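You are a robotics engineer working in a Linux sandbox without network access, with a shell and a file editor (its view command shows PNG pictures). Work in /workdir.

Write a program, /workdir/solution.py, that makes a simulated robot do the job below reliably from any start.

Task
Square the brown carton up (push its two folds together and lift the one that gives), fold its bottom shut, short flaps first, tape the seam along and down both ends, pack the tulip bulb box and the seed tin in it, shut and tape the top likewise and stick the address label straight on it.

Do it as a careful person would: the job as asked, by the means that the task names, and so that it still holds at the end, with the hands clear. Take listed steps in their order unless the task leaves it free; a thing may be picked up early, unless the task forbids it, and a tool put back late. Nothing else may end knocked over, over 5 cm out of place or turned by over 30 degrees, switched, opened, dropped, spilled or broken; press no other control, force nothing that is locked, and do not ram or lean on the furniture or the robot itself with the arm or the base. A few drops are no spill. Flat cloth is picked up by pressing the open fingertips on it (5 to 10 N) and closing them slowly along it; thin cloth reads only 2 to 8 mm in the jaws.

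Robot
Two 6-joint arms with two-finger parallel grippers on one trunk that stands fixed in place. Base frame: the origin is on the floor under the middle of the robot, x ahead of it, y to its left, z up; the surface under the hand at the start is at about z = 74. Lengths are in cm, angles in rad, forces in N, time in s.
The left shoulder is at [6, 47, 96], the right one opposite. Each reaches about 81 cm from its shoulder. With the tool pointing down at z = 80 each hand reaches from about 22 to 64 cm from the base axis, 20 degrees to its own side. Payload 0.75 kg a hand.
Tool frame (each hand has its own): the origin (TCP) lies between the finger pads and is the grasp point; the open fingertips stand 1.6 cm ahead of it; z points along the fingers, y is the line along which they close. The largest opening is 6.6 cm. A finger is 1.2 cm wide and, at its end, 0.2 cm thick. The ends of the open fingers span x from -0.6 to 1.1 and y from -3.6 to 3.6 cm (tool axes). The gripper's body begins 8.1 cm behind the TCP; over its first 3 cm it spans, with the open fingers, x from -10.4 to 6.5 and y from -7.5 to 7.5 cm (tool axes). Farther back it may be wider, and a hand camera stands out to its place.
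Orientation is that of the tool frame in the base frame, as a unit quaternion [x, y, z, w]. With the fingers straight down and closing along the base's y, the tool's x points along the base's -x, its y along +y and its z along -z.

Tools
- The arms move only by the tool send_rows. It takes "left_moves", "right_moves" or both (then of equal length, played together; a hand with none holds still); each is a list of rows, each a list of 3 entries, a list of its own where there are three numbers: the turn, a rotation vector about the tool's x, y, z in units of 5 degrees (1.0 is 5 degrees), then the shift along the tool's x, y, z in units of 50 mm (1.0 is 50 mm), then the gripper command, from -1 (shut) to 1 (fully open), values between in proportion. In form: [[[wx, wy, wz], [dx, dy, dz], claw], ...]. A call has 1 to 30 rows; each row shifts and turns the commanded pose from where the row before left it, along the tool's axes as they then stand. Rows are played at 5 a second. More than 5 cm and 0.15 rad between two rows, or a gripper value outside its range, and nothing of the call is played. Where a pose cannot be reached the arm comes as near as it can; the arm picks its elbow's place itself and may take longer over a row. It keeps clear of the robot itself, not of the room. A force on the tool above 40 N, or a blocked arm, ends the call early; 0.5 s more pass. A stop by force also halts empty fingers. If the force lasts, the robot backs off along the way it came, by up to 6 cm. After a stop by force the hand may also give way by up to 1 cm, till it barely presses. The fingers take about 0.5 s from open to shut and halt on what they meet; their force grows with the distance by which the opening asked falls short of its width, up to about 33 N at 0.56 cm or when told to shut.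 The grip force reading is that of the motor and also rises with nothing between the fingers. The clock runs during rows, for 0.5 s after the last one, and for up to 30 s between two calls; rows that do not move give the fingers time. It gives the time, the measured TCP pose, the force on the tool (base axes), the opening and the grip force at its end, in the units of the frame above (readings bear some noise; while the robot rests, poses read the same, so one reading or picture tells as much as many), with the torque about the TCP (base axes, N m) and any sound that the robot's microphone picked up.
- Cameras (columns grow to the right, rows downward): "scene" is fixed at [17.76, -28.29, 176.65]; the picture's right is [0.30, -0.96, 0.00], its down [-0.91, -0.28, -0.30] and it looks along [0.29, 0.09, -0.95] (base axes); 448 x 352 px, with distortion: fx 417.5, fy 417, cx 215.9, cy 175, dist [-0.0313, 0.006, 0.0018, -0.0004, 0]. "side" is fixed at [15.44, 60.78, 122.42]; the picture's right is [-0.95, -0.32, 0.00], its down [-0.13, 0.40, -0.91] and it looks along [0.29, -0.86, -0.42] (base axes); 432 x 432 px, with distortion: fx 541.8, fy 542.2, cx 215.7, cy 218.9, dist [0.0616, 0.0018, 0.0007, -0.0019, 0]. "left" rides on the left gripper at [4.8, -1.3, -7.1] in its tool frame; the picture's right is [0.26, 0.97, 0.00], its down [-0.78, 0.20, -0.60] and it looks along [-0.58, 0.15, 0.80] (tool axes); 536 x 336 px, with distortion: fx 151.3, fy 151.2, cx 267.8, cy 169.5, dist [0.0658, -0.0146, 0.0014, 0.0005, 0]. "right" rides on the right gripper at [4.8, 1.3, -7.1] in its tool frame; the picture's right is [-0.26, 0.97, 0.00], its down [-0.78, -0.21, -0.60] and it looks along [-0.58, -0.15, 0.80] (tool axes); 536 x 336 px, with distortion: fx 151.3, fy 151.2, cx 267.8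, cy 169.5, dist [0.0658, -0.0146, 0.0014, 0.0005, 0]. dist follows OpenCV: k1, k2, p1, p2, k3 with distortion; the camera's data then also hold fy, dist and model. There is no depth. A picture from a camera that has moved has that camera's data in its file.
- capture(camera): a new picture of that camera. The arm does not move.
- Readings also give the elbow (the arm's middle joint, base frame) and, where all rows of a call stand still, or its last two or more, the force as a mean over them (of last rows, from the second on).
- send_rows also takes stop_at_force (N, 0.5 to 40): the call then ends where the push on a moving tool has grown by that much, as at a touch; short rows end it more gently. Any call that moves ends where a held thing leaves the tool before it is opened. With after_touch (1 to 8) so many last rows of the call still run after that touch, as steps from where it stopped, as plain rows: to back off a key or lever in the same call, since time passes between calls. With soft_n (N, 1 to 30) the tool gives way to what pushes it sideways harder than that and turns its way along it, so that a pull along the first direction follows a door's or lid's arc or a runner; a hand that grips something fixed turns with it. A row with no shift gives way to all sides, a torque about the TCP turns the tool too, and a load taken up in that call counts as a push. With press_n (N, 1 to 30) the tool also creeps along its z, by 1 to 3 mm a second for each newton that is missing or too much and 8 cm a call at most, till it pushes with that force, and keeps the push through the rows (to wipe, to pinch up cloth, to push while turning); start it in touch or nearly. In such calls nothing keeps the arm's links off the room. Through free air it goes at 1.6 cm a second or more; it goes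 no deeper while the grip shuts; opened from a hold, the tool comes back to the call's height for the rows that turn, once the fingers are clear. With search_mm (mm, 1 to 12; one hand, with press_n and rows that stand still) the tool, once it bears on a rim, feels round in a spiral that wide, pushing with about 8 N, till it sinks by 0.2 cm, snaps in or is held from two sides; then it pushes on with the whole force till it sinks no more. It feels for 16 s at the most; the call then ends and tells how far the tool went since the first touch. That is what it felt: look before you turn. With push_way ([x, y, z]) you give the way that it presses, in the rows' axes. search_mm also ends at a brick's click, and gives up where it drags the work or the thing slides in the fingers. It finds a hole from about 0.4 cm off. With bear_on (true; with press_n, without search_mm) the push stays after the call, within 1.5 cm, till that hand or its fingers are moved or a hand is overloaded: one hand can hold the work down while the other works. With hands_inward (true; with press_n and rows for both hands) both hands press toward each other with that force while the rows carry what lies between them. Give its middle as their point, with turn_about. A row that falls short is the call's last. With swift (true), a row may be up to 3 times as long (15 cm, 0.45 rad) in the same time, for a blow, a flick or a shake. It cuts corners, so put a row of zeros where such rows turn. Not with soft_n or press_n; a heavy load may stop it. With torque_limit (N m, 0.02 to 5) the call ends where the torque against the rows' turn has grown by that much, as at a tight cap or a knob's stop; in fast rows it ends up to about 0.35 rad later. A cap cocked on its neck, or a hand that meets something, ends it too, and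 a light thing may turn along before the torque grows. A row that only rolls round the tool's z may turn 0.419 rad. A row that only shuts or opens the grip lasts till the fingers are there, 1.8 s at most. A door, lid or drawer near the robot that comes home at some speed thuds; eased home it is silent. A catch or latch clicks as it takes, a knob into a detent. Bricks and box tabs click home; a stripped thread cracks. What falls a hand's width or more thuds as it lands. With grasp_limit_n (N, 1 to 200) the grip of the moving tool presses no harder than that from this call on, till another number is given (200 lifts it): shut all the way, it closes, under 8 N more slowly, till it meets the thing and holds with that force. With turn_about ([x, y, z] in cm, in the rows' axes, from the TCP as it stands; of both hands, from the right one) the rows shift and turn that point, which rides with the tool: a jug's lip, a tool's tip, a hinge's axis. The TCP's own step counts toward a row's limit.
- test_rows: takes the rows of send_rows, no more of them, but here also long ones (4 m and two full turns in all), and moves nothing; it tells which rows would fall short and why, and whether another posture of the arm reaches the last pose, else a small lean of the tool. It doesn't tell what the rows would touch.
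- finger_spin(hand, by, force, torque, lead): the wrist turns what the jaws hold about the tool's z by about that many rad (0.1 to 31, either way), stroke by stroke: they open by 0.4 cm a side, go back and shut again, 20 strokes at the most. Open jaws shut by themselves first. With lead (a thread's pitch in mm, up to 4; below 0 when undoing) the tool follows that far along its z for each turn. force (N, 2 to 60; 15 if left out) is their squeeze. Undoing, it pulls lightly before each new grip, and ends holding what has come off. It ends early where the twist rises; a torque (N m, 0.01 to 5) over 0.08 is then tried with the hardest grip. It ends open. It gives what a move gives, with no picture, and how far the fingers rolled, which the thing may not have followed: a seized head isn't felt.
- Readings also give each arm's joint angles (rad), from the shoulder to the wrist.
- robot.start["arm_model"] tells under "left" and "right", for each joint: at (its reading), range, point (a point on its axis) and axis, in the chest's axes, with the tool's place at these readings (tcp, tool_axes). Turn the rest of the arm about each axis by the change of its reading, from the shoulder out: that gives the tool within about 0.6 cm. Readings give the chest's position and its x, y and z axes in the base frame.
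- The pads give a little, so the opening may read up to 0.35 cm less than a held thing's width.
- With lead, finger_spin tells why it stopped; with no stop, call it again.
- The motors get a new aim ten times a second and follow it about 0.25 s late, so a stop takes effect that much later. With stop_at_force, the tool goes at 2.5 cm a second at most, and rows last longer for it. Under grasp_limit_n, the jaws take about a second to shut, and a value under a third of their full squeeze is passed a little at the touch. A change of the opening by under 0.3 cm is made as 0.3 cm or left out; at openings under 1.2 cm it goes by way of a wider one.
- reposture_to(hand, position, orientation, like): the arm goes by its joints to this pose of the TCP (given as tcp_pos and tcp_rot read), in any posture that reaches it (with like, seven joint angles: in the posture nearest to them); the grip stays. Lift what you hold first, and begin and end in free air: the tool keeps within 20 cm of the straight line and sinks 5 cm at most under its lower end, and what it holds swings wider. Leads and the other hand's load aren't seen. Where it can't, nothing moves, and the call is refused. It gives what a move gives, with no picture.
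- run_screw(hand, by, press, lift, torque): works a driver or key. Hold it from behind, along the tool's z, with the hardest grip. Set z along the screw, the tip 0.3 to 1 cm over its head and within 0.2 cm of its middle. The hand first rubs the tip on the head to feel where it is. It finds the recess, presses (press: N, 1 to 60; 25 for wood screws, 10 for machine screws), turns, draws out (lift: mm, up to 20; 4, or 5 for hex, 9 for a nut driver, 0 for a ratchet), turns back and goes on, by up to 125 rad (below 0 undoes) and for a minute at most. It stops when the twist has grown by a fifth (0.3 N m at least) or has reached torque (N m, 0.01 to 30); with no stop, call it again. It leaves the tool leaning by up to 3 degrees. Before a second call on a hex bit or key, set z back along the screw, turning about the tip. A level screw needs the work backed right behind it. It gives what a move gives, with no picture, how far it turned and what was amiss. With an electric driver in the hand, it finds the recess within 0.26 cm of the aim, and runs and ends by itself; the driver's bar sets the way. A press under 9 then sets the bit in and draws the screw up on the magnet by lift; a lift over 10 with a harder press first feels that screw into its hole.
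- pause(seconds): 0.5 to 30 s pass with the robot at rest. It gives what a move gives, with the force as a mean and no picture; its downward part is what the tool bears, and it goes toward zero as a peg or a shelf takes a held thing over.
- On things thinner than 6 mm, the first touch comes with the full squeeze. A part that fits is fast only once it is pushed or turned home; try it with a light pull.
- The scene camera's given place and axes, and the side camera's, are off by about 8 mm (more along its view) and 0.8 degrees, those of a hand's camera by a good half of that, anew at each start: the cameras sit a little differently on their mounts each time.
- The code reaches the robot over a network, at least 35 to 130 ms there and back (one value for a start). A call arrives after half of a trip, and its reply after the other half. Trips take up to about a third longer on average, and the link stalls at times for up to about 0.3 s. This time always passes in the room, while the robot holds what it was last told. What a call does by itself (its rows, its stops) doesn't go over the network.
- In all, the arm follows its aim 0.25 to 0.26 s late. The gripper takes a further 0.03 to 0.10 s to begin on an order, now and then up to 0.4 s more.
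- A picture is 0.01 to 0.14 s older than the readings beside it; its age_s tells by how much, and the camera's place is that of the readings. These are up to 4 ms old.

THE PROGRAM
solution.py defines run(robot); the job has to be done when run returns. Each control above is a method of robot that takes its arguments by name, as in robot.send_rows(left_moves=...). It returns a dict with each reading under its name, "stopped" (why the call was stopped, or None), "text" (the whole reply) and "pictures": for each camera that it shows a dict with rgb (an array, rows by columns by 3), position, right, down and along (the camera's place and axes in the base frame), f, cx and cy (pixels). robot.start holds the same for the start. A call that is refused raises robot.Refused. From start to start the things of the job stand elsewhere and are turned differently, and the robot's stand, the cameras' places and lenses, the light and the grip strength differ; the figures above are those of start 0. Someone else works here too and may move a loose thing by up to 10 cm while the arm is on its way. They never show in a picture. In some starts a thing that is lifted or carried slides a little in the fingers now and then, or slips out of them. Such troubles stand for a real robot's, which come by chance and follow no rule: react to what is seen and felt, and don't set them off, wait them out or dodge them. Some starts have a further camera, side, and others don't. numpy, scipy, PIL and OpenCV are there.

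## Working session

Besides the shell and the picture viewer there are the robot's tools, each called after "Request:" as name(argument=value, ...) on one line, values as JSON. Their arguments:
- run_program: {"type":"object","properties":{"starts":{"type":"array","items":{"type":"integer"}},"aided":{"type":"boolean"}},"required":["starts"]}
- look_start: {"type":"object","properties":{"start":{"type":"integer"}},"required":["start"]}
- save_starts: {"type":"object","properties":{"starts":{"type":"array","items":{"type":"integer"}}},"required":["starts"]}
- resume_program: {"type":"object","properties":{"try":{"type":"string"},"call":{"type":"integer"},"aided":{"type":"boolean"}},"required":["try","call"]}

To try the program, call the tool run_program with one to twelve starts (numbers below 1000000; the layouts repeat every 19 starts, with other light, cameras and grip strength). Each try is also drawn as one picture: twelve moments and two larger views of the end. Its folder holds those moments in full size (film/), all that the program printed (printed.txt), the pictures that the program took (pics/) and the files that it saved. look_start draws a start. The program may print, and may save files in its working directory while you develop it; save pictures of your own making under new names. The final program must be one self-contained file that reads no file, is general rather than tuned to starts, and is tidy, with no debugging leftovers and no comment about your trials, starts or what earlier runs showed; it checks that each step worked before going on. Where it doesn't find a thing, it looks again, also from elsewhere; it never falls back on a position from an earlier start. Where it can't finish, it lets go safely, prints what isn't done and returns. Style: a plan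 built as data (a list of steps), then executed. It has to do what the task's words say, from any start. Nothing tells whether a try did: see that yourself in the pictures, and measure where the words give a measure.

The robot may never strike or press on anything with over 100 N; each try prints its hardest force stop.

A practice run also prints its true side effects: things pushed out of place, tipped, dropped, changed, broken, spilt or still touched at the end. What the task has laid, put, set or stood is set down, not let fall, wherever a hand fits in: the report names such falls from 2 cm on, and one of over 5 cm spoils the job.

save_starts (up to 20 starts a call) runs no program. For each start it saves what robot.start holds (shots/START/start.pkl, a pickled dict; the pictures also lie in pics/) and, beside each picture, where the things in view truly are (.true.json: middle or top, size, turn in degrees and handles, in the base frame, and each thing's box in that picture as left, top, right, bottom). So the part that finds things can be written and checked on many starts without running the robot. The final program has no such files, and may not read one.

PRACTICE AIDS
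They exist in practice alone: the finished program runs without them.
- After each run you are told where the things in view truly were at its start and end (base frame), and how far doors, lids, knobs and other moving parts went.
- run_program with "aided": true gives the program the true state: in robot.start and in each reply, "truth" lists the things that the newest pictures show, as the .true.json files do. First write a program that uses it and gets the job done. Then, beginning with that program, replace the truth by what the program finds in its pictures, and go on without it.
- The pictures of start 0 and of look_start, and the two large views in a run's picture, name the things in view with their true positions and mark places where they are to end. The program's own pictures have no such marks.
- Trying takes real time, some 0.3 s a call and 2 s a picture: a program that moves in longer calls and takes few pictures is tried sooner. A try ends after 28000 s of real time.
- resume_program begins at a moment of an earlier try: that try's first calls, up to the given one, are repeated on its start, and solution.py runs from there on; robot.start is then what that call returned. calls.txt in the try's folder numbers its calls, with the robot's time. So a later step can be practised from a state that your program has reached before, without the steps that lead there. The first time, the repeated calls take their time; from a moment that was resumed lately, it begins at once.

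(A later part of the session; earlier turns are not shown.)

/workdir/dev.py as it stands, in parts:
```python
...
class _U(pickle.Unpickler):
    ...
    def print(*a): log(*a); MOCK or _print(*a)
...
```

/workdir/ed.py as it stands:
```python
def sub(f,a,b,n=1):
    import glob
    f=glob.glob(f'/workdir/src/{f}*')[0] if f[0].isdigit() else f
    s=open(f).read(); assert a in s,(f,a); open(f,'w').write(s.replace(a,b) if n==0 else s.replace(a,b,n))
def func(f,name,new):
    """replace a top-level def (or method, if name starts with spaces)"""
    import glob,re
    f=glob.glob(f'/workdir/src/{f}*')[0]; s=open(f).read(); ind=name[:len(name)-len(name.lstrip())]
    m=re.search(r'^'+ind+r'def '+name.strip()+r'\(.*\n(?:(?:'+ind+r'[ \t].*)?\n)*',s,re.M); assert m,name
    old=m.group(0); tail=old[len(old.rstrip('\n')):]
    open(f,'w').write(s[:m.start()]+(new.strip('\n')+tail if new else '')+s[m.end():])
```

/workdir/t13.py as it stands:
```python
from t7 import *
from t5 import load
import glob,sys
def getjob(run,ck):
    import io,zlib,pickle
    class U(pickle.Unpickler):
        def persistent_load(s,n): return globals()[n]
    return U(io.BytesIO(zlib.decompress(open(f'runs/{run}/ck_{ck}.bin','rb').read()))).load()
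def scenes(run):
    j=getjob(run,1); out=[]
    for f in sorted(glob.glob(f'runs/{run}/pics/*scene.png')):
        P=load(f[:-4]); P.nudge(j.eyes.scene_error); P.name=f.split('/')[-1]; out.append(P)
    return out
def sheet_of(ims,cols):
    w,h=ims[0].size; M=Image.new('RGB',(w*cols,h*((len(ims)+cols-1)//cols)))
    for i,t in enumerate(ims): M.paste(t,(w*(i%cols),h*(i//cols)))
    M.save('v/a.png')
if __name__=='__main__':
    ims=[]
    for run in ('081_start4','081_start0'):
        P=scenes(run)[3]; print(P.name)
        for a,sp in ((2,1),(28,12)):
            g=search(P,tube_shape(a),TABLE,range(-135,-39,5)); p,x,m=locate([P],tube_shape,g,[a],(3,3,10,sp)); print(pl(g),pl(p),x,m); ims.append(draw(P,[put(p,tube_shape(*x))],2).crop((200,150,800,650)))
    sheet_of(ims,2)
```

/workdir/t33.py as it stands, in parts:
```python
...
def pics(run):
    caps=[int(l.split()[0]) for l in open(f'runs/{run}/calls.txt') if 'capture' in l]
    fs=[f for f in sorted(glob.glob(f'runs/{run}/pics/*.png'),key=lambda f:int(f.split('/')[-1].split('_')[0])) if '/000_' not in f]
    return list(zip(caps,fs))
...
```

View /workdir/v/a.png

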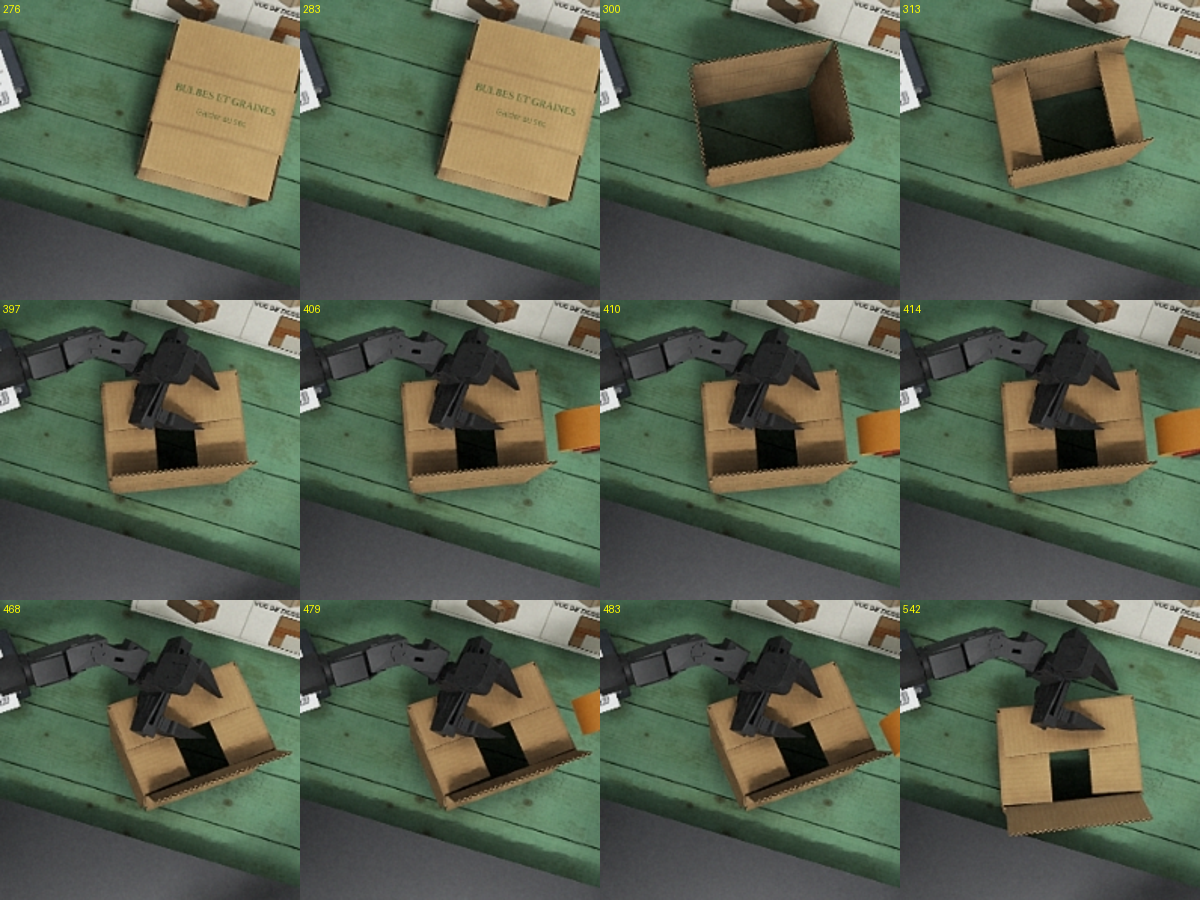

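```bash
cd /workdir && cat t33.py && cat src/35_fit* && sed -n '313,400p' runs/143_start302/calls.txt | cut -c1-150 | awk 'NR%4==0' && ls runs/143_start302/film
```

```text
from t13 import *
import re
def pics(run):
    caps=[int(l.split()[0]) for l in open(f'runs/{run}/calls.txt') if 'capture' in l]
    fs=[f for f in sorted(glob.glob(f'runs/{run}/pics/*.png'),key=lambda f:int(f.split('/')[-1].split('_')[0])) if '/000_' not in f]
    return list(zip(caps,fs))
def call_of(run,step): return int(re.search(rf'== {step} call (\d+)',open(f'runs/{run}/log.txt').read()).group(1))
_E={}
def scene_at(run,n):
    """first scene picture at or after call n"""
    if run not in _E: _E[run]=getjob(run,1).eyes.scene_error
    f=[f for c,f in pics(run) if c>=n and 'scene' in f][0]; P=load(f[:-4]); P.nudge(_E[run]); P.covered=False; return P
def crop(P,p,items=(),k=2,half=22):
    c=P.pixel(p); r=norm(P.pixel(p+half*X)-c); b=[int(v*k) for v in (c[0]-r,c[1]-r,c[0]+r,c[1]+r)]
    return draw(P,items,k).crop(b).resize((260,260),Image.BICUBIC)
if __name__=='__main__':
  ims=[]
  for st in (15,16,17):
    for run in ('105_start41','105_start44','105_start46','105_start20'):
        j=getjob(run,st); P=scene_at(run,call_of(run,st))
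        ims.append(crop(P,j.box.p,half=17))
        g=j.box.world(cuboid(np.arange(-LONG,LONG,0.5),np.arange(-WIDE,WIDE,0.5),-3))[None]
        print(run,st,[(s,float((P.sample(P.shades[s],g)>0).sum()/4)) for s in ('metal','pale')])
  sheet_of(ims,4)


# ---------------------------------------------------------------- fitting shapes to pictures
# A shape is a list of convex parts, each given by the shade that it shows and by its corners.

def cuboid(s, t, z):
    return vec(*product(*map(np.atleast_1d, (s, t, z))))


def drum(s, t, z, radius):
    return np.vstack([cuboid(s + radius * cos(angle), t + radius * sin(angle), z) for angle in range(0, 360, 15)])


def search(picture, shape, z, yaws, barred=lambda points: False, near=None):
    """The place where a top view is most like the shape; told near which point that is, it allows for the slant of the view."""
    cell = 0.5
    half = int(max(norm(corners[:, :2], axis=1).max() for _, corners in shape) / cell) + (5 if near is None else 15)
    views = [picture.sample(picture.shades[shade], floor_grid(z + corners[:, 2].max(), cell)) for shade, corners in shape]
    grid, found = floor_grid(z, cell), []
    penalty = 9.0 * barred(grid)
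    for yaw in yaws:
        likeness = -penalty
        for (_, corners), view in zip(shape, views):
            corners = corners @ turn(Z, yaw).T
            if near is not None:
                rays = picture.p - near - corners
                corners = corners + rays * (corners[:, 2].max() - corners[:, 2:]) / rays[:, 2:]
            inside = np.zeros((2 * half + 1,) * 2, np.uint8)
            cv2.fillConvexPoly(inside, cv2.convexHull((half - corners[:, 1::-1] / cell).round().astype(np.int32)), 1)
            ring = morph(inside, cv2.MORPH_DILATE, 4) & (inside == 0)
            likeness = likeness + cv2.filter2D(view, -1, inside / inside.sum() - ring / ring.sum())
        found.append((likeness.max(), Place(grid.reshape(-1, 3)[likeness.argmax()], yaw)))
    return max(found, key=lambda f: f[0])[1]


def rim(picture, corners):
    """Weights of the corners that give points round a part's silhouette, and the outward way at each."""
    local = (corners - picture.p) @ picture.R
    hull = cv2.convexHull((local[:, :2] / np.maximum(local[:, 2:], 0.1)).astype(np.float32), returnPoints=False)[:, 0]
    weights, sides, pick = [], [], np.eye(len(corners))
    for a, b in zip(hull, np.roll(hull, -1)):
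        across = np.cross(corners[b] - corners[a], unit(corners[a] - picture.p))
        count = int(norm(across) / 0.7 + 0.6)
        weights += [pick[a] + (i + 0.5) / count * (pick[b] - pick[a]) for i in range(count)]
        sides += [corners[b] - corners[a]] * count
    points = np.reshape(weights, (-1, len(corners))) @ corners
    along = picture.pixel(points + 0.01 * np.reshape(sides, (-1, 3))) - picture.pixel(points)
    return np.reshape(weights, (-1, len(corners))), along[:, ::-1] * (1, -1) / norm(along, axis=1, keepdims=True).clip(1e-9)


def edges(picture, model, x, steps, reach):
    """How far (cm) the pictured edges lie outside the model's, where they show, and how that changes with x."""
    parts, variants = model(x), [model(x + step) for step in np.diag(steps)]
    hulls = [cv2.convexHull(picture.pixel(corners).astype(np.float32)) for _, corners in parts]
    found = []
    for i, (shade, corners) in enumerate(parts):
        weights, outward = rim(picture, corners)
        pixels = picture.pixel(weights @ corners)
        scale = norm(picture.pixel(weights @ corners + 0.1 * picture.R[:, 0]) - pixels, axis=1).clip(1e-3) / 0.1
        line = pixels[:, None] + np.linspace(-reach, reach, 15)[:, None] * (outward * scale[:, None])[:, None]
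        profile, grey = (cv2.remap(picture.shades[kind], *np.moveaxis(line.clip(-9, 2000).astype(np.float32), -1, 0),
                                   cv2.INTER_LINEAR, borderValue=np.nan) for kind in (shade, "grey"))
        inner, outer = np.nan_to_num(profile[:, :2].mean(1)), np.nan_to_num(profile[:, -2:].mean(1))
        screened = picture.covered | (picture.ground(pixels, STAND_TOP)[:, 0] < STAND_FRONT + reach + 0.5)
        hidden = np.isnan(profile).any(1) | (grey[:, -2:].mean(1) > 0) & screened & (shade != "paper")
        offsets = reach * (2 * np.nan_to_num(profile.mean(1)) - inner - outer) / np.maximum(inner - outer, 0.1)
        slopes = np.column_stack([((picture.pixel(weights @ variant[i][1]) - pixels) * outward).sum(1) / scale
                                  for variant in variants])
        alike = [hull for j, hull in enumerate(hulls) if j != i and parts[j][0] == shade]
        free = [all(cv2.pointPolygonTest(hull, beyond, False) < 0 for hull in alike)
                for beyond in (pixels + 0.6 * outward * scale[:, None]).tolist()]
        found.append([values[free] for values in (offsets, slopes, (inner - outer > 0.9) & ~hidden, hidden)])
    return [np.concatenate(part) for part in zip(*found)]


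def fit(pictures, model, start, spread, reaches=(2.4, 2.4, 1.5, 1.5, 0.9, 0.9, 0.7)):
    """The numbers x that make model(x) match the pictures, and the share of its open edges that then do."""
    spread, change = vec(*spread), np.zeros(len(start))
    for reach in reaches:
        found = [edges(picture, model, start + change * spread, 0.02 * spread, reach) for picture in pictures]
        offset, slope, shown, hidden = map(np.concatenate, zip(*found))
        slope, step = slope / 0.02, 0 * change
        for _ in range(3):
            weight = shown / ((0.25 * reach) ** 2 + (offset - slope @ step) ** 2) / 3
            step = np.linalg.solve((slope.T * weight) @ slope + np.eye(len(step)), (slope.T * weight) @ offset - change)
        change = change + step
    matched = shown & (np.abs(offset - slope @ step) < 0.3)
    return start + change * spread, matched.sum() / max((~hidden).sum(), 0.5 * len(hidden))


def locate(pictures, shape, guess, extras=(), spread=(3, 3, 10)):
    """Fit a shape that stands level near a place; extras are further numbers that the shape takes."""
    def model(x):
        place = Place((*x[:2], guess.p[2]), x[2])
        return [(shade, place.world(corners)) for shade, corners in shape(*x[3:])]

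    x, match = fit(pictures, model, vec(*guess.p[:2], guess.yaw, *extras), spread)
    return Place((*x[:2], guess.p[2]), x[2]), x[3:], match


def best_fit(fits):
    return max(fits, key=lambda found: found[-1])
316 515.2 s send_rows
320 521.1 s send_rows
324 525.4 s send_rows
328 531.5 s send_rows
332 539.4 s send_rows
336 546.0 s send_rows
340 550.5 s send_rows
344 555.0 s send_rows
348 559.5 s send_rows
352 564.1 s send_rows
356 569.2 s send_rows
360 574.5 s send_rows
364 582.2 s send_rows
368 588.2 s send_rows
372 598.3 s capture
376 605.0 s capture
380 612.1 s capture
384 621.6 s send_rows
388 626.0 s send_rows
392 630.5 s send_rows
396 634.9 s send_rows
400 639.8 s send_rows
00_0s.png
01_48s.png
02_137s.png
03_205s.png
04_292s.png
05_482s.png
06_579s.png
07_689s.png
08_797s.png
09_909s.png
10_930s.png
11_945s.png
```

```bash
cd /workdir && cat src/20_rig* && cat dev.py
```

```text
# ---------------------------------------------------------------- moving the arms

PARK = {"left": vec(-0.35, -0.85, 2.25, 0, 1.55, -0.35), "right": vec(-0.8, -0.75, 2.15, 0, 1.55, -0.8)}


def grip_for(width):
    return width / 3.3 - 1


class Arm:
    """One arm: what calibration found out about it, and what it was last told."""

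    def __init__(self, hand, reading):
        self.hand = hand
        self.offset = np.zeros(6)  # true joint angles less their readings
        self.base = np.zeros(3)  # shift of the whole arm
        self.mount = np.zeros(6)  # shift and turn of its camera, in the camera's axes
        self.grip = 1.0
        self.push = np.zeros(3)  # force that the tool is to exert
        self.adrift = True  # in a posture that straight moves may not get out of
        self.bear()
        self.restart(reading)

    def bear(self, weight=0, centre=0 * Z, lever=0 * Z):
        """Note what the hand holds: its weight, and where that and the push act in the tool's frame."""
        self.weight, self.centre, self.lever = weight, centre, lever

    def restart(self, reading):
        """Take up from where the arm has come to rest."""
        self.read(reading)
        self.goal, self.sent = self.q.copy(), forward(self.hand, self.q)
        self.drag, self.trim = np.zeros(6), np.zeros(6)
        self.unsure = True  # of the pose that the robot counts its rows from

    def read(self, reading):
        self.q = np.delete(reading[self.hand + "_joint angles"], 2) * JOINT_SIGN[self.hand]
        self.force, self.moment = vec(*reading[self.hand + "_ft_force"]), 100 * vec(*reading[self.hand + "_moment"])
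        self.width, self.squeeze = reading[self.hand + "_gripper_width"], reading[self.hand + "_finger_force"]

    def true(self, q):
        return shifted(forward(self.hand, q + self.offset), self.base)

    @property
    def pose(self):
        return self.true(self.q)

    @property
    def target(self):
        return self.true(self.goal)

    @property
    def parked(self):
        return np.abs(self.goal - PARK[self.hand]).max() < 0.05

    def solve(self, pose, near):
        q = inverse(self.hand, shifted(pose, -self.base), near + self.offset)
        return None if q is None else q - self.offset

    def leeway(self, q, path):
        """The least room to the joint limits along a path begun in posture q."""
        least = room(q)
        for a, b in zip(path, path[1:]):
            count = int(max(vec(*gap(a, b)) / (3, 0.1))) + 1
            for i in range(1, count + 1):
                before, q = q, self.solve(between(a, b, i / count), q)
                if q is None:
                    return -9.0
                least = min(least, room(q), 0.6 - np.abs(q - before).max())
        return least

    def posture(self, path):
        """The leeway and joint angles of the best posture to begin a path in."""
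        options = [q - self.offset for q in postures(self.hand, shifted(path[0], -self.base))]
        rated = [(self.leeway(q, path), q) for q in options]
        return max(rated, key=lambda r: min(r[0], 0.15) - 0.01 * np.abs(r[1] - self.goal).sum(), default=(-9.0, None))

    def capped(self, push):
        """As much of a push as the soft arm can exert without counting as blocked."""
        lever, lag = jacobian(self.hand, self.goal)[:3], (self.target.p - self.pose.p) @ unit(push)
        return push * np.clip((4.6 - lag) / norm(lever @ (lever.T @ push / 100 / STIFFNESS)), 0, 1)

    def order(self, goal):
        """The pose to command so that the joints get to goal, given friction and the push."""
        self.drag = np.clip(self.drag + (goal - self.goal) / FRICTION.clip(rad(0.2)), -1, 1)
        self.goal = goal
        R = forward(self.hand, goal).R
        wrench = sum(np.r_[force, skew(R @ at) @ force]
                     for force, at in ((self.push, self.lever), (self.weight * Z, self.centre)))
        levers = jacobian(self.hand, goal)
        q = goal - SAG + FRICTION * self.drag + self.trim + levers.T @ wrench / 100 / STIFFNESS
        if q[1] > JOINT_HIGH[1]:  # the elbow lowers the hand where the shoulder cannot
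            q[2] += (q[1] - JOINT_HIGH[1]) * levers[2, 1] / levers[2, 2]
        return forward(self.hand, np.clip(q, JOINT_LOW + 0.005, JOINT_HIGH - 0.005))

    def row(self, pose, grip):
        before = self.sent
        self.sent = pose = between(before, pose, 1 / max(1, *vec(*gap(before, pose)) / (4.95, 0.149)))
        spin, shift = rotvec(before.R.T @ pose.R), before.R.T @ (pose.p - before.p)
        return [(spin / rad(5)).tolist(), (shift / 5).tolist(), float(np.clip(grip, -1, 1))]


class Rig:
    """Moves both arms through true poses."""

    def __init__(self, robot):
        self.robot = robot
        self.arms = {hand: Arm(hand, robot.start) for hand in HANDS}
        self.left, self.right = self.arms.values()
        self.heard, self.moves = "", 0

    def note(self, reading, hands):
        """Take in a reply. A stop makes the measured pose the commanded one, also for a resting hand."""
        self.moves += 1
        self.heard += " ".join(re.findall(r"heard: (.*)", reading["text"])) + " "
        resting = {hand: forward(hand, arm.q) for hand, arm in self.arms.items() if hand not in hands}
        for arm in self.arms.values():
            arm.read(reading)
        if reading["stopped"]:
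            for hand in hands:
                self.arms[hand].restart(reading)
            for hand, pose in resting.items():
                self.arms[hand].sent, self.arms[hand].unsure = pose, True
                self.stay(hand)
            raise Stopped(reading["stopped"])

    def send(self, orders, **options):
        """Command equally long lists of (pose, grip); take up again after a row that fell a little short."""
        done, count, misses = 0, min(map(len, orders.values())), 0
        while done < count:
            batch = {hand: orders[hand][done:done + 30] for hand in orders}
            moves = {hand + "_moves": [self.arms[hand].row(*order) for order in batch[hand]] for hand in batch}
            reading = self.robot.send_rows(**moves, **options)
            self.note(reading, batch)
            short = re.findall(r"(left|right) hand out of reach.*?row (\d+)", reading["text"])
            played = min([int(row) for _, row in short] + [30, count - done])
            for hand in batch if short else ():
                self.arms[hand].sent = batch[hand][played - 1][0]
            for hand, _ in short:
                self.arms[hand].sent, self.arms[hand].adrift = forward(hand, self.arms[hand].q), True
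            slight = re.findall(r"short by 0\.\d cm and 0\.0", reading["text"])
            done, misses = done + played, misses + (len(short) > len(slight))
            if misses > 4 or any(gap(self.arms[hand].sent, batch[hand][played - 1][0])[0] > 4 for hand, _ in short):
                for arm in map(self.arms.get, batch):
                    arm.goal = arm.q.copy()
                raise Stopped(f"the {short[0][0]} hand fell short")

    def play(self, tracks, hold=0, push=None, grip=None, **options):
        """Play equally long lists of joint angles, changing over to the given pushes and grips on the way."""
        arms = [self.arms[hand] for hand in tracks]
        orders, count = {arm.hand: [(arm.sent, arm.grip)] for arm in arms}, len(tracks[arms[0].hand])
        for i in range(count):
            for arm in arms:
                arm.push = arm.push + ((push or {}).get(arm.hand, arm.push) - arm.push) / (count - i)
                arm.grip = arm.grip + ((grip or {}).get(arm.hand, arm.grip) - arm.grip) / (count - i)
            stride = max(np.abs(tracks[arm.hand][i] - arm.goal).max() for arm in arms)
            legs = [(orders[arm.hand][-1][0], arm.order(tracks[arm.hand][i])) for arm in arms]
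            parts = int(max(stride / 0.25, *[max(vec(*gap(*leg)) / (4.9, 0.147)) for leg in legs])) + 1
            for arm, leg in zip(arms, legs):
                orders[arm.hand] += [(between(*leg, (k + 1) / parts), arm.grip) for k in range(parts)]
        self.send({hand: rows[1:] + rows[-1:] * hold for hand, rows in orders.items()}, **options)

    def move(self, step=3.0, swing=0.11, left=None, right=None, **options):
        """Go straight through a pose or list of poses, by step cm and swing rad a row at most."""
        paths = {hand: [self.arms[hand].target] + ([path] if isinstance(path, Pose) else list(path))
                 for hand, path in zip(HANDS, (left, right)) if path is not None}
        tracks = {hand: [self.arms[hand].goal] for hand in paths}
        for i in range(min(map(len, paths.values())) - 1):
            count = int(max(max(vec(*gap(*path[i:i + 2])) / (step, swing)) for path in paths.values()) + 0.999)
            for hand, path in paths.items():
                for k in range(max(count, 1)):
                    q = self.arms[hand].solve(between(*path[i:i + 2], (k + 1) / max(count, 1)), tracks[hand][-1])
                    if room(q) < -0.16:
                        raise Trouble(f"the {hand} hand cannot reach {path[i + 1].p.round()}")
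                    tracks[hand].append(q)
        self.play({hand: track[1:] for hand, track in tracks.items()}, **options)

    def swing(self, **goals):
        """Go by the joints to these angles."""
        tracks = {}
        for hand, q in goals.items():
            arm = self.arms[hand]
            arm.trim = np.zeros(6)
            if arm.adrift or q[4] * arm.goal[4] < 0:
                self.reposture(arm, q)
            else:
                tracks[hand] = (arm.goal, q)
        if tracks:
            count = 1
            for hand, (a, b) in tracks.items():
                way = [forward(hand, q) for q in np.linspace(a, b, 9)]
                need = [8 * max(vec(*gap(*leg)) / (4.4, 0.135)) for leg in zip(way, way[1:])]
                count = max(count, int(max(*need, np.abs(b - a).max() / 0.2)) + 1)
            self.play({hand: np.linspace(a, b, count + 1)[1:] for hand, (a, b) in tracks.items()})

    def reposture(self, arm, q):
        """Have the robot find a way to these joint angles; where it finds none, go halfway with the wrist as it is."""
        for _ in range(4):
            goal, pose = arm.goal, arm.order(q)
            try:
                reading = self.robot.reposture_to(
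                    hand=arm.hand, position=pose.p.tolist(), orientation=Rotation.from_matrix(pose.R).as_quat().tolist(),
                    like=np.insert(q * JOINT_SIGN[arm.hand], 2, 0).tolist())
            except self.robot.Refused:
                arm.goal = goal
                self.play({arm.hand: np.linspace(goal, raised(arm.hand, np.r_[(goal + q)[:3] / 2, goal[3:]], 110), 6)[1:]})
            else:
                arm.sent, arm.adrift, arm.unsure = pose, False, False
                return self.note(reading, [arm.hand])
        raise Trouble(f"the {arm.hand} arm cannot change its posture")

    def fly(self, **paths):
        """Go by the joints to the first pose of each path, in a posture that can follow the rest."""
        goals = {}
        for hand, path in paths.items():
            path = [path] if isinstance(path, Pose) else list(path)
            leeway, goals[hand] = self.arms[hand].posture(path)
            if leeway < -0.16:
                raise Trouble(f"the {hand} hand cannot work at {path[0].p.round()}")
        self.vault(**goals)

    def vault(self, **goals):
        """Go to these joint angles by way of a safe height."""
        for stage in ({hand: raised(hand, self.arms[hand].goal) for hand in goals},
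                      {hand: raised(hand, q) for hand, q in goals.items()}, goals):
            self.swing(**{hand: q for hand, q in stage.items() if np.abs(q - self.arms[hand].goal).max() > 0.03})

    def park(self, *hands):
        self.vault(**{hand: PARK[hand] for hand in hands or HANDS})
        for hand in hands or HANDS:
            if self.arms[hand].unsure:
                self.reposture(self.arms[hand], PARK[hand])

    def touch(self, hand, goal, force=5):
        """Feel the way toward goal; tell whether the tool met something."""
        try:
            self.move(step=0.25, stop_at_force=force, **{hand: goal})
        except Stopped:
            return True
        return False

    def stay(self, *hands, rows=1, **options):
        self.play({hand: [self.arms[hand].goal] * rows for hand in hands}, **options)

    def press(self, rows=2, **pushes):
        self.stay(*pushes, rows=rows, push=pushes)

    def jaws(self, rows=3, limit=None, **grips):
        for hand, grip in grips.items():
            self.arms[hand].grip = grip
        self.stay(*grips, rows=rows, **({} if limit is None else {"grasp_limit_n": limit}))

    def settle(self, *hands, within=0.15, tries=3):
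        """In free air, take out what friction has left of the last move."""
        for _ in range(tries):
            off = [hand for hand in hands if gap(self.arms[hand].pose, self.arms[hand].target)[0] > within]
            if not off:
                return
            for arm in map(self.arms.get, off):
                error = arm.goal - arm.q
                way = np.where(np.abs(error) > rad(0.08), np.sign(error), 0)
                arm.drag = np.where(way != 0, way, arm.drag)
                arm.trim = np.clip(arm.trim + 0.8 * error * np.abs(way), -rad(1.5), rad(1.5))
            self.stay(*off, rows=2)
# ---------------- development harness (not part of the final program)
import warnings; warnings.simplefilter("ignore")
import os,pickle,base64,zlib,time,traceback,io
np.set_printoptions(suppress=True,precision=2,linewidth=200)
_print=print
MOCK=bool(os.environ.get('MOCK')); TRACE=set(); LOG=[]
def log(*a,end='\n'): LOG.append(' '.join(map(str,a))+end); MOCK and _print(*a,end=end)
def flush():
    if not MOCK: open('log.txt','w').write(''.join(LOG))
class Proxy:
    def __init__(s,robot,n=0): s.r=robot; s.n=n; s.start=robot.start; s.Refused=robot.Refused; s.truth={}; s.all={}; s.t=0; s.pics=0; s.note(robot.start)
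    def note(s,r):
        if isinstance(r.get('truth'),list) and r['truth']: s.truth={t['name']:t for t in r['truth']}; s.all.update(s.truth)
        if 'left_tcp_pos' in r: s.last=r; s.t=r.get('t',0)
    def __getattr__(s,k):
        if k.startswith('__') or k=='r': raise AttributeError(k)
        def f(**kw):
            s.n+=1
            try: r=getattr(s.r,k)(**kw)
            except s.Refused as e: log('  REFUSED',s.n,k,kw.get('hand'),np.round(s.last[kw['hand']+'_joint angles'],2) if 'hand' in kw else '',np.round(kw.get('like',0),2),e); raise
            s.note(r); s.pics+=k=='capture'
            ex=[l[:200] for l in r.get('text','').split('\n') if l.strip() and 'stops so far' not in l and not l.startswith(('t:','left_','right_','left joints','right joints','chest ','truth','picture'))] if k!='capture' else []
            if ex and not MOCK: log('  [',s.n,ex,']') if 'heard' not in ex[0] or len(ex)>1 else log(ex[0][7:].upper(),end=' ')
            return r
        return f
    def __getstate__(s): return {'n':s.n,'all':s.all,'last':{k:v for k,v in s.last.items() if k!='pictures'}}
Eyes.__getstate__=lambda s:{**s.__dict__,'latest':{}}
class _P(pickle.Pickler):
    def persistent_id(s,o):
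        if isinstance(o,(type,type(log))) and globals().get(o.__name__) is o and o.__module__==__name__: return o.__name__
class _U(pickle.Unpickler):
    def persistent_load(s,n): return globals()[n]
def ck(job,name):
    if not MOCK: f=io.BytesIO(); _P(f).dump(job); open(f'ck_{name}.bin','wb').write(zlib.compress(f.getvalue()))
    log(f'== {name} call {job.rig.robot.n} t {job.rig.robot.t:.0f}'); flush()
def restore(robot):
    job=_U(io.BytesIO(zlib.decompress(base64.b64decode(SAVED)))).load(); old=job.rig.robot.__dict__
    if MOCK: robot.load(old['last'],old['all'],{h:a.sent for h,a in job.rig.arms.items()})
    job.rig.robot=Proxy(robot,old['n']); job.rig.robot.all={**old['all'],**job.rig.robot.all}; job.rig.robot.last=old['last']; job.rig.heard=''; job.__dict__.setdefault('holding',False); job.places.setdefault('gun',job.gun); [a.__dict__.setdefault('unsure',False) for a in job.rig.arms.values()]; return job
def show(job,*hands,tag=''):
    for h in hands:
        a=job.rig.arms[h]; p,t=a.pose,a.target
        log(f' {tag}{h[0]} tip',tip_of(t).round(1),'err',(tip_of(p)-tip_of(t)).round(2),deg(rotvec(p.R@t.R.T)).round(1),'F',a.force.round(0),'w',a.width)
def tbox(T):
    T={k[13:]:v for k,v in T.items() if k.startswith('brown carton')}
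    ax=lambda **S:unit(sum(s*vec(*T[n.replace('_',' ')]['axis']) for n,s in S.items() if n.replace('_',' ') in T))
    a=ax(left_wall=-1,right_wall=-1,back_wall=-1)
    e=ax(front_bottom_flap=-1,back_bottom_flap=1,front_top_flap=1,back_top_flap=-1)
    u=ax(left_bottom_flap=1,right_bottom_flap=-1,left_top_flap=-1,right_top_flap=1)
    c=np.mean([vec(*T[n]['centre'])+d for n,d in (('left wall',10.68*e),('right wall',-10.68*e),('back wall',-7.68*u),('',7.68*u)) if n in T],0)
    e=unit(e-a*(a@e)); return c,np.column_stack([e,a,np.cross(e,a)]),deg(np.arccos(e@u))
def describe(T):
    s=' '.join(f"{n[13:].replace(' wall','W').replace(' bottom flap','B').replace(' top flap','T')}={t['now']:.0f}" for n,t in sorted(T.items()) if "now" in t and (abs(t["now"])>2.5 or "wall" in n) and n[13:] not in ("back wall","right wall"))
    try: c,R,th=tbox(T); s+=f" c={c.round(1)} yaw={wrap(azimuth(R[:,0])+90,180)-90:.0f} ez={R[2,0]:.2f} a={R[:,1].round(2)}"
    except Exception: pass
    return s
def state(job,*cams,tag=''):
    r=job.rig.robot; T={}
    for c in cams or ('scene',): r.truth={}; r.capture(camera=c); T.update(r.truth)
    r.truth=T; log('   ',tag,describe(T)); return T
def gun_pose(job,cam='right'):
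    r=job.rig.robot
    if cam: r.capture(camera=cam)
    g=r.all['red tape gun']; P=job.rig.right.pose; h=vec(*g['handles'][0]); d=vec(*g['centre'])-h
    w=unit(np.cross(d,P.R[:,1])); u=turn(w,-deg(np.arctan2(1.8,9.35)))@unit(d); G=np.column_stack([u,np.cross(w,u),w]); return Pose(P.R.T@(h-P.p),P.R.T@G)
pl=lambda p:f"({p.p[0]:.1f},{p.p[1]:.1f},{p.yaw:.0f})"
def report(job,name,place,extras,match,picture):
    r=job.rig.robot; T=r.truth; s=f"   see {name} {pl(place) if place else ''} {np.round(extras,1) if len(extras) else ''} m={match:.2f} #{r.n}"
    try:
        if name=='held': h=gun_pose(job,None); s+=f" true {deg(np.arctan2(h.R[0,0],h.R[2,0])):.1f} {(h.R.T@h.p).round(1)} roller err {(held_pose(*extras).p+held_pose(*extras).R@ROLLER-h.p-h.R@ROLLER).round(1)}"
        elif 'carton' in name:
            s+=' | '+describe(T); w=T['brown carton']
            if name[0]=='l': s+=f" front err {(place.at(LONG)-w['centre'])[:2].round(1)} {wrap(place.yaw-w['yaw'],90):.1f}"
            else: l=place.local(vec(*w['centre'])); s+=f" wall {l.round(1)} {wrap(place.yaw-w['yaw'],180):.1f}"
        else:
            t=T[{'label':'address label','tape gun':'red tape gun'}.get(name,name)]; c=t['handles'][0] if name=='tape gun' else t['centre']
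            s+=f" err {(place.p-c)[:2].round(1)} {wrap(place.yaw-t['yaw'],90):.0f}"
    except Exception as e: pass
    log(s)
Job.report=report
def trace(job,k,*a):
    arm=job.rig.right; box=job.box; r=job.rig.robot
    if k=='step':
        if a[0]>FIRST: ck(job,str(a[0])); globals()['FIRST']=a[0]
        log('##',a[0],PLAN[a[0]].what)
        if MOCK: r.r.step=a[0]
        return
    if k=='places': log('   places',{n:pl(p) for n,p in job.places.items()},'from',pl(job.flat),'leaflet',[(pl(b.place),b.half.round()) for b in job.leaflet[:1]]); return
    if k in('misfit','floor','az','pinch'): log('  ',k,*[np.round(x,{'misfit':0,'az':2}.get(k,1)) for x in a]); return
    if MOCK: return
    if k=='hands': show(job,*HANDS); return
    aided=bool(r.all) and k in TRACE
    if k=='roller':
        f=lambda P:box.local(P.p+P.R@arm.lever).round(1); s=''
        if aided: h=gun_pose(job); P=arm.pose; G=box.R.T@P.R@h.R; s=f"true {box.local(P.p+P.R@(h.p+h.R@ROLLER)).round(1)} lean {deg(np.arctan2(G[0,0],-G[2,0])):.0f}"
        log('  ',f(arm.target),f(arm.pose),(box.R.T@arm.force).round(),arm.width,s,'Mz',round(-100*arm.pose.R[:,2]@r.last['right_moment']))
        if 'slide' in TRACE:
            L=job.rig.left; r.truth={}; r.capture(camera='scene'); T=r.truth; s=''
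            try: c,R,th=tbox(T); s=f"box {box.local(c).round(1)} yaw {wrap(azimuth(R[:,0])-box.yaw,180):.0f} ez {R[2,0]:.2f} "+' '.join(f"{n[13]}{n.split()[-2][0].upper()}{t['now']:.0f}" for n,t in sorted(T.items()) if 'flap' in n and 'now' in t)
            except Exception: pass
            log('        L',box.local(tip_of(L.pose)).round(1),(box.R.T@L.force).round(),s)
            job.rolls=getattr(job,'rolls',0)+1
            if job.rolls==globals().get('ROLLS'): raise KeyError('enough')
        return
    if k=='item': show(job,'left')
    if not aided: return
    if k in('box','tube'): show(job,*HANDS); state(job,'scene')
    if k=='label': r.capture(camera='scene'); l=r.all['address label']; log('   label',box.local(vec(*l['centre'])).round(1),round(wrap(l['yaw']+90-box.yaw)),l['tilt'],l['foot_top_z'])
    if k=='item': r.capture(camera='left'); t=r.all[a[0].name]; log('    item',t['centre'],t['yaw'],t['tilt'],box and box.local(vec(*t['centre'])).round(1))
    if k=='gun': r.capture(camera='right'); g=r.all['red tape gun']; log('  gun',g['handles'][0],g['yaw'],g['tilt'],g['foot_top_z']); show(job,'right')
Job.trace=trace

def go(robot,first=0,last=99,job=None):
    global print
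    job=job or (restore(robot) if 'SAVED' in globals() else Job(Proxy(robot))); globals()['JOB']=job
    if MOCK: robot.job=job
    def print(*a): log(*a); MOCK or _print(*a)
    try:
        globals()['FIRST']=first
        n=carry_out(job,PLAN[:last],first)
        if n: print('GAVE UP at',PLAN.index(n[0]))
        else: ck(job,str(len(PLAN[:last])))
    except Exception as e:
        if MOCK: raise
        print('CRASH',repr(e)[:200]); log(traceback.format_exc())
    flush(); return job
DATA=[]
def _note(s,r,hands,o=Rig.note):
    if not MOCK and not r['stopped']:
        for h in hands:
            a=s.arms[h]; q=np.delete(r[h+'_joint angles'],2)*JOINT_SIGN[h]; c=inverse(h,a.sent,q)
            if c is not None: DATA.append(np.r_[FIRST,s.robot.n,h=='right',q,c,a.goal,r[h+'_ft_force'],r[h+'_moment'],a.push,a.lever,a.weight*a.centre])
    return o(s,r,hands)
Rig.note=_note
_flush=flush
def flush():
    _flush()
    if not MOCK: np.save('data.npy',np.array(DATA))
def trace_both(job,tag):
    b=job.box; r=job.rig.robot; r.truth={}; r.capture(camera='scene'); T=r.truth; s=''
    try: c,R,th=tbox(T); s=f"box {b.local(c).round(1)} yaw {wrap(azimuth(R[:,0])-b.yaw,180):.0f} tilt {deg(b.R.T@R[:,1])[:2].round()} th {th:.0f} "+' '.join(f"{n[13]}{n.split()[-2][0].upper()}{t['now']:.0f}" for n,t in sorted(T.items()) if 'flap' in n and 'now' in t and abs(t['now'])>2)
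    except Exception: pass
    log(tag,*[f"{b.local(tip_of(a.pose)).round(1)} F{(-b.R.T@a.force).round()}" for a in job.rig.arms.values()],job.rig.right.width,job.rig.right.squeeze,s)
```

```bash
cd /workdir && cat t13.py; cat e.py; cat e2.py; python3 - <<'E'
from t33 import *
for c,f in pics('143_start302'):
    if 200<c<390: print(c,f.split('/')[-1],end='; ')
E
sed -n '286,372p' runs/143_start302/calls.txt | awk '{printf "%s:%s ", $1, $2}'
```

```text
from t7 import *
from t5 import load
import glob,sys
def getjob(run,ck):
    import io,zlib,pickle
    class U(pickle.Unpickler):
        def persistent_load(s,n): return globals()[n]
    return U(io.BytesIO(zlib.decompress(open(f'runs/{run}/ck_{ck}.bin','rb').read()))).load()
def scenes(run):
    j=getjob(run,1); out=[]
    for f in sorted(glob.glob(f'runs/{run}/pics/*scene.png')):
        P=load(f[:-4]); P.nudge(j.eyes.scene_error); P.name=f.split('/')[-1]; out.append(P)
    return out
def sheet_of(ims,cols):
    w,h=ims[0].size; M=Image.new('RGB',(w*cols,h*((len(ims)+cols-1)//cols)))
    for i,t in enumerate(ims): M.paste(t,(w*(i%cols),h*(i//cols)))
    M.save('v/a.png')
if __name__=='__main__':
    ims=[]
    for run in ('081_start4','081_start0'):
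        P=scenes(run)[3]; print(P.name)
        for a,sp in ((2,1),(28,12)):
            g=search(P,tube_shape(a),TABLE,range(-135,-39,5)); p,x,m=locate([P],tube_shape,g,[a],(3,3,10,sp)); print(pl(g),pl(p),x,m); ims.append(draw(P,[put(p,tube_shape(*x))],2).crop((200,150,800,650)))
    sheet_of(ims,2)
TRACE={'tube','box','gun','label'}
def run(robot):
    go(robot)
TRACE={'box'}
def run(robot):
    job=restore(robot); job.rig.moves+=5; job.gun_tilt=None
    if not MOCK:
        f=PLAN[11].action
        def g(job): job.attempt+=1; f(job)
        PLAN[11]=PLAN[11]._replace(action=g,tries=3)
    go(robot,11,12,job)
201 228_left.png; 204 231_scene.png; 208 235_left.png; 211 238_scene.png; 243 273_left.png; 246 276_scene.png; 250 280_left.png; 253 283_scene.png; 269 300_scene.png; 282 313_scene.png; 362 397_scene.png; 371 406_scene.png; 372 407_left.png; 375 410_scene.png; 376 411_left.png; 379 414_scene.png; 380 415_left.png; 286:465.8 287:466.8 288:467.8 289:474.4 290:475.1 291:481.8 292:483.6 293:485.0 294:486.2 295:487.2 296:488.5 297:489.3 298:490.6 299:491.9 300:493.2 301:494.0 302:494.8 303:496.2 304:497.2 305:498.2 306:499.0 307:500.4 308:504.8 309:505.8 310:506.8 311:507.6 312:509.0 313:510.4 314:512.0 315:513.6 316:515.2 317:516.4 318:519.2 319:520.1 320:521.1 321:522.1 322:523.1 323:523.9 324:525.4 325:526.9 326:528.5 327:529.9 328:531.5 329:532.5 330:534.7 331:538.1 332:539.4 333:542.6 334:544.0 335:545.0 336:546.0 337:546.9 338:547.7 339:549.1 340:550.5 341:551.9 342:553.1 343:554.1 344:555.0 345:556.3 346:557.3 347:558.3 348:559.5 349:560.7 350:561.5 351:563.1 352:564.1 353:565.3 354:566.5 355:567.2 356:569.2 357:570.2 358:571.5 359:572.7 360:574.5 361:578.7 362:578.8 363:581.0 364:582.2 365:584.0 366:585.0 367:586.2 368:588.2 369:592.9 370:598.1 371:598.2 372:598.3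 
```

View /workdir/runs/143_start302/film/06_579s.png

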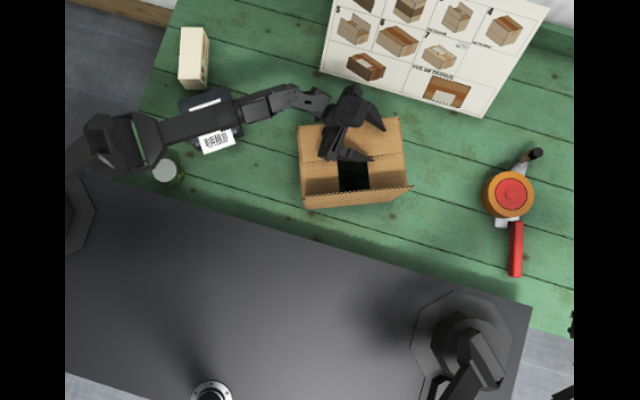

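```bash
cd /workdir && cat lg.sh; W=190 ./lg.sh 141_start260 6 11
```

```text
#!/bin/bash
# lg.sh RUNDIR first [last] : log of steps first..last
awk -v a="$2" -v b="${3:-99}" '/## [0-9]+ /{match($0,/## [0-9]+/); n=substr($0,RSTART+3,RLENGTH-3)+0} n>=a&&n<=b' runs/$1*/log.txt | sed 's/brown carton//; s/  */ /g; s/; the commanded pose.*//' | awk '$0!=p{print}{p=$0}' | cut -c1-${W:-190}
## 6 square the carton up
 see lying carton (31.2,-9.7,-76) [21.5] m=0.82 #182 | c=[ 34.9 -27. 77.1] yaw=-76 ez=0.00 a=[0.97 0.24 0. ] front err [0.5 0.3] 0.1
 [ 192 ["stopped in row 7 (left hand): the force on the tool changed by as much as was asked
 l tip [31. -9.1 74.5] err [0.16 0.01 0.46] [-0.7 0.1 0.5] F [-1. 3. 3.] w 6.56
 r tip [ 39. -41.1 79.1] err [ 0.44 -0.14 0.45] [ 0.1 -0.7 -0. ] F [ 5. -1. -2.] w 4.86
 leftW=21 c=[ 34.9 -26.7 77. ] yaw=-76 ez=0.00 a=[0.97 0.24 0. ]
 l tip [31. -9. 74.5] err [ 0.19 -0.09 0.27] [-0.4 -0.3 0.2] F [-0. 1. 2.] w 6.56
 r tip [ 37.8 -36.2 85.4] err [0.13 0.16 0.61] [ 0.3 -0.8 -0.1] F [ 5. -2. -1.] w 4.93
 leftW=49 c=[ 34.1 -24. 80.6] yaw=-76 ez=0.04 a=[0.97 0.24 0. ]
 l tip [30.9 -8.8 75.7] err [ 0.04 0.22 -0.22] [-0. 0.1 0.3] F [ 1. -2. -5.] w 6.56
 r tip [ 35.1 -25.3 88.1] err [0.38 0.27 0.68] [ 0.4 -1.2 -0.1] F [-3. -3. 2.] w 6.21
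 leftW=99 c=[ 33. -18.4 81.8] yaw=-76 ez=0.00 a=[0.97 0.24 0. ]
 [ 204 ["stopped in row 10 (right hand): the force on the tool changed by as much as was asked
 l tip [29.2 -1.9 94.7] err [0.13 0.34 0.84] [-0.5 -0.6 0.4] F [-0. 2. -1.] w 6.56
 r tip [ 34.6 -22.3 84.6] err [-0.24 0.13 0.03] [-0. 0.2 0.9] F [-1. -2. -1.] w 6.53
 leftT=5 leftW=135 c=[ 32.7 -18.8 79.6] yaw=-77 ez=0.00 a=[0.97 0.23 0. ]
 see lying carton (31.8,-13.1,-77) [91.2] m=0.77 #221 | c=[ 33.7 -23.5 81.9] yaw=-77 ez=0.00 a=[0.97 0.23 0. ]
== 7 call 221 t 355
## 7 stand the carton bottom up
 see lying carton (31.8,-13.1,-77) [91.2] m=0.78 #228 | c=[ 33.7 -23.5 81.9] yaw=-77 ez=0.00 a=[0.97 0.23 0. ]
 l tip [ 20. 41.4 104.3] err [-0.22 -0.06 -0.1 ] [-0.2 0.3 0.1] F [0. 0. 2.] w 6.56
 r tip [ 27.9 -24.7 89.5] err [0.14 0.66 0.35] [ 0.8 -0.3 0.4] F [-0. 0. 4.] w 0.35
 l tip [ 20. 41.4 104.3] err [-0.22 -0.06 -0.1 ] [-0.2 0.3 0.1] F [-0. 0. 2.] w 6.56
 r tip [ 38.4 -12.8 92.8] err [ 0.23 -0.07 0.47] [ 0.6 -0.6 -0.1] F [ 2. 1. 14.] w 0.29
 see standing carton (31.5,-15.7,-76) [ 0.2 -0.1 -0.3 -1.6 2.1 0. -0. ] m=0.91 #244 | c=[ 31. -15.6 86.6] yaw=-76 ez=0.00 a=[ 0. 0. -1.] wall [-0.2 -8.1 -5.2] 0.4
== 8 call 244 t 397
## 8 fold the bottom's short flaps
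 see standing carton (31.5,-15.7,-76) [ 0.2 -0.1 -0.3 -1.6 2.2 0. -0. ] m=0.91 #244 | c=[ 31. -15.6 86.6] yaw=-76 ez=0.00 a=[ 0. 0. -1.] wall [-0.2 -8.1 -5.2] 0.4
 l tip [29.9 -9.5 95.9] err [0.35 0. 0.45] [-0.4 -0.5 0.1] F [-3. 9. -0.] w 6.56
 r tip [ 33.1 -21.9 95.9] err [ 0.1 -0.23 -0.03] [-0.3 -0.2 -0. ] F [ 0. -4. 4.] w 6.59
 leftB=42 leftW=90 rightB=44 c=[ 31.1 -15.7 86.6] yaw=-76 ez=0.00 a=[ 0. 0. -1.]
 l tip [30. -9.8 91.4] err [ 0.28 -0.29 0.71] [-0.9 -0.4 0.1] F [ 3. -6. 6.] w 6.56
 r tip [ 33. -21.5 91.4] err [-0.22 0.45 0.26] [ 0.4 -0. 0.5] F [0. 2. 6.] w 6.59
 leftB=87 leftW=90 rightB=93 c=[ 31. -15.7 86.6] yaw=-76 ez=0.00 a=[ 0. 0. -1.]
 see standing carton (31.7,-15.8,-75) [ 0.5 0. -0.3 53. 53. 0. -0.1] m=0.94 #260 | rightB=49 c=[ 31.2 -16. 86.6] yaw=-76 ez=0.00 a=[ 0. 0. -1.] wall [-0.1 -8.2 -5.2] 1.1
== 9 call 260 t 421
## 9 fold the bottom's far long flap
 see standing carton (31.6,-15.8,-75) [ 0. 0. -0.2 53. 53. 0. -0.1] m=0.93 #260 | rightB=49 c=[ 31.2 -16. 86.6] yaw=-76 ez=0.00 a=[ 0. 0. -1.] wall [ 0. -8.2 -5.2] 0.6
 az -0.3 5.2 4.9 0.0
 l tip [27.8 -1.2 93.7] err [0.03 0.12 0.15] [-0.3 -0.1 0.3] F [ 3. -4. -2.] w 0.0
 r tip [ 27.9 -16.8 89.7] err [ 0.09 -0.17 -0.2 ] [-0.5 0.1 0.5] F [1. 1. 3.] w 4.51
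 leftB=94 leftW=89 rightB=92 c=[ 31. -16.2 86.6] yaw=-75 ez=0.00 a=[ 0. 0. -1.]
 az 20 [-0.16 -0.13 -1.01]
 az 45 [-0.53 1.54 0.05]
 az 70 [-0.36 0.75 -0.05]
 az 90 [-0.29 0.33 0.12]
 l tip [ 35.7 -10.6 91.6] err [0.22 0.35 0.18] [0.1 1.1 1.2] F [ 2. -1. 11.] w 6.59
 r tip [ 29.9 -24.5 103.7] err [ 0.06 -0.05 0.26] [-0.1 -0.4 0.2] F [ 1. 0. -3.] w 1.63
 backB=90 leftB=90 leftW=90 rightB=90 c=[ 30.8 -16.2 86.6] yaw=-73 ez=0.00 a=[ 0. 0. -1.]
== 10 call 301 t 486
## 10 fold the bottom's near long flap
 l tip [ 35.7 -10.6 91.6] err [-0.76 -0.06 0.22] [ 0.5 1. -0. ] F [-2. -1. 8.] w 6.59
 r tip [ 31.8 -15.8 92.1] err [0.21 0.07 0.21] [ 0.2 -0.1 -1. ] F [-0. -0. 17.] w 6.56
 backB=90 backT=4 frontB=90 frontT=3 leftB=90 leftW=90 rightB=90 c=[ 31.2 -16.1 86.6] yaw=-73 ez=0.00 a=[ 0. 0. -1.]
 see standing carton (31.6,-15.9,-73) [ 0.1 90. 90. 90. 90. -0. 0.2] m=0.77 #328 | backB=90 backT=3 frontB=90 frontT=3 leftB=90 leftW=90 rightB=90 c=[ 31.2 -16.1 86.6] yaw=-73 ez=0.00 a=[ 0.
== 11 call 328 t 523
## 11 take the tape gun
 see standing carton (31.6,-15.9,-73) [ 0.1 90. 90. 90. 90. -0. 0.2] m=0.77 #328 | backB=90 backT=3 frontB=90 frontT=3 leftB=90 leftW=90 rightB=90 c=[ 31.2 -16.1 86.6] yaw=-73 ez=0.00 a=[ 0.
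 see tape gun (26.3,-63.6,12) [-0. 0.] m=0.89 #328
 see held [35.3 0.5 0.3 0.1 0.9 -0.4] m=0.41 #337 true 35.5 [-0.1 0.2 -0.1] roller err [0.1 0.2 0.7]
== 12 call 337 t 541
```

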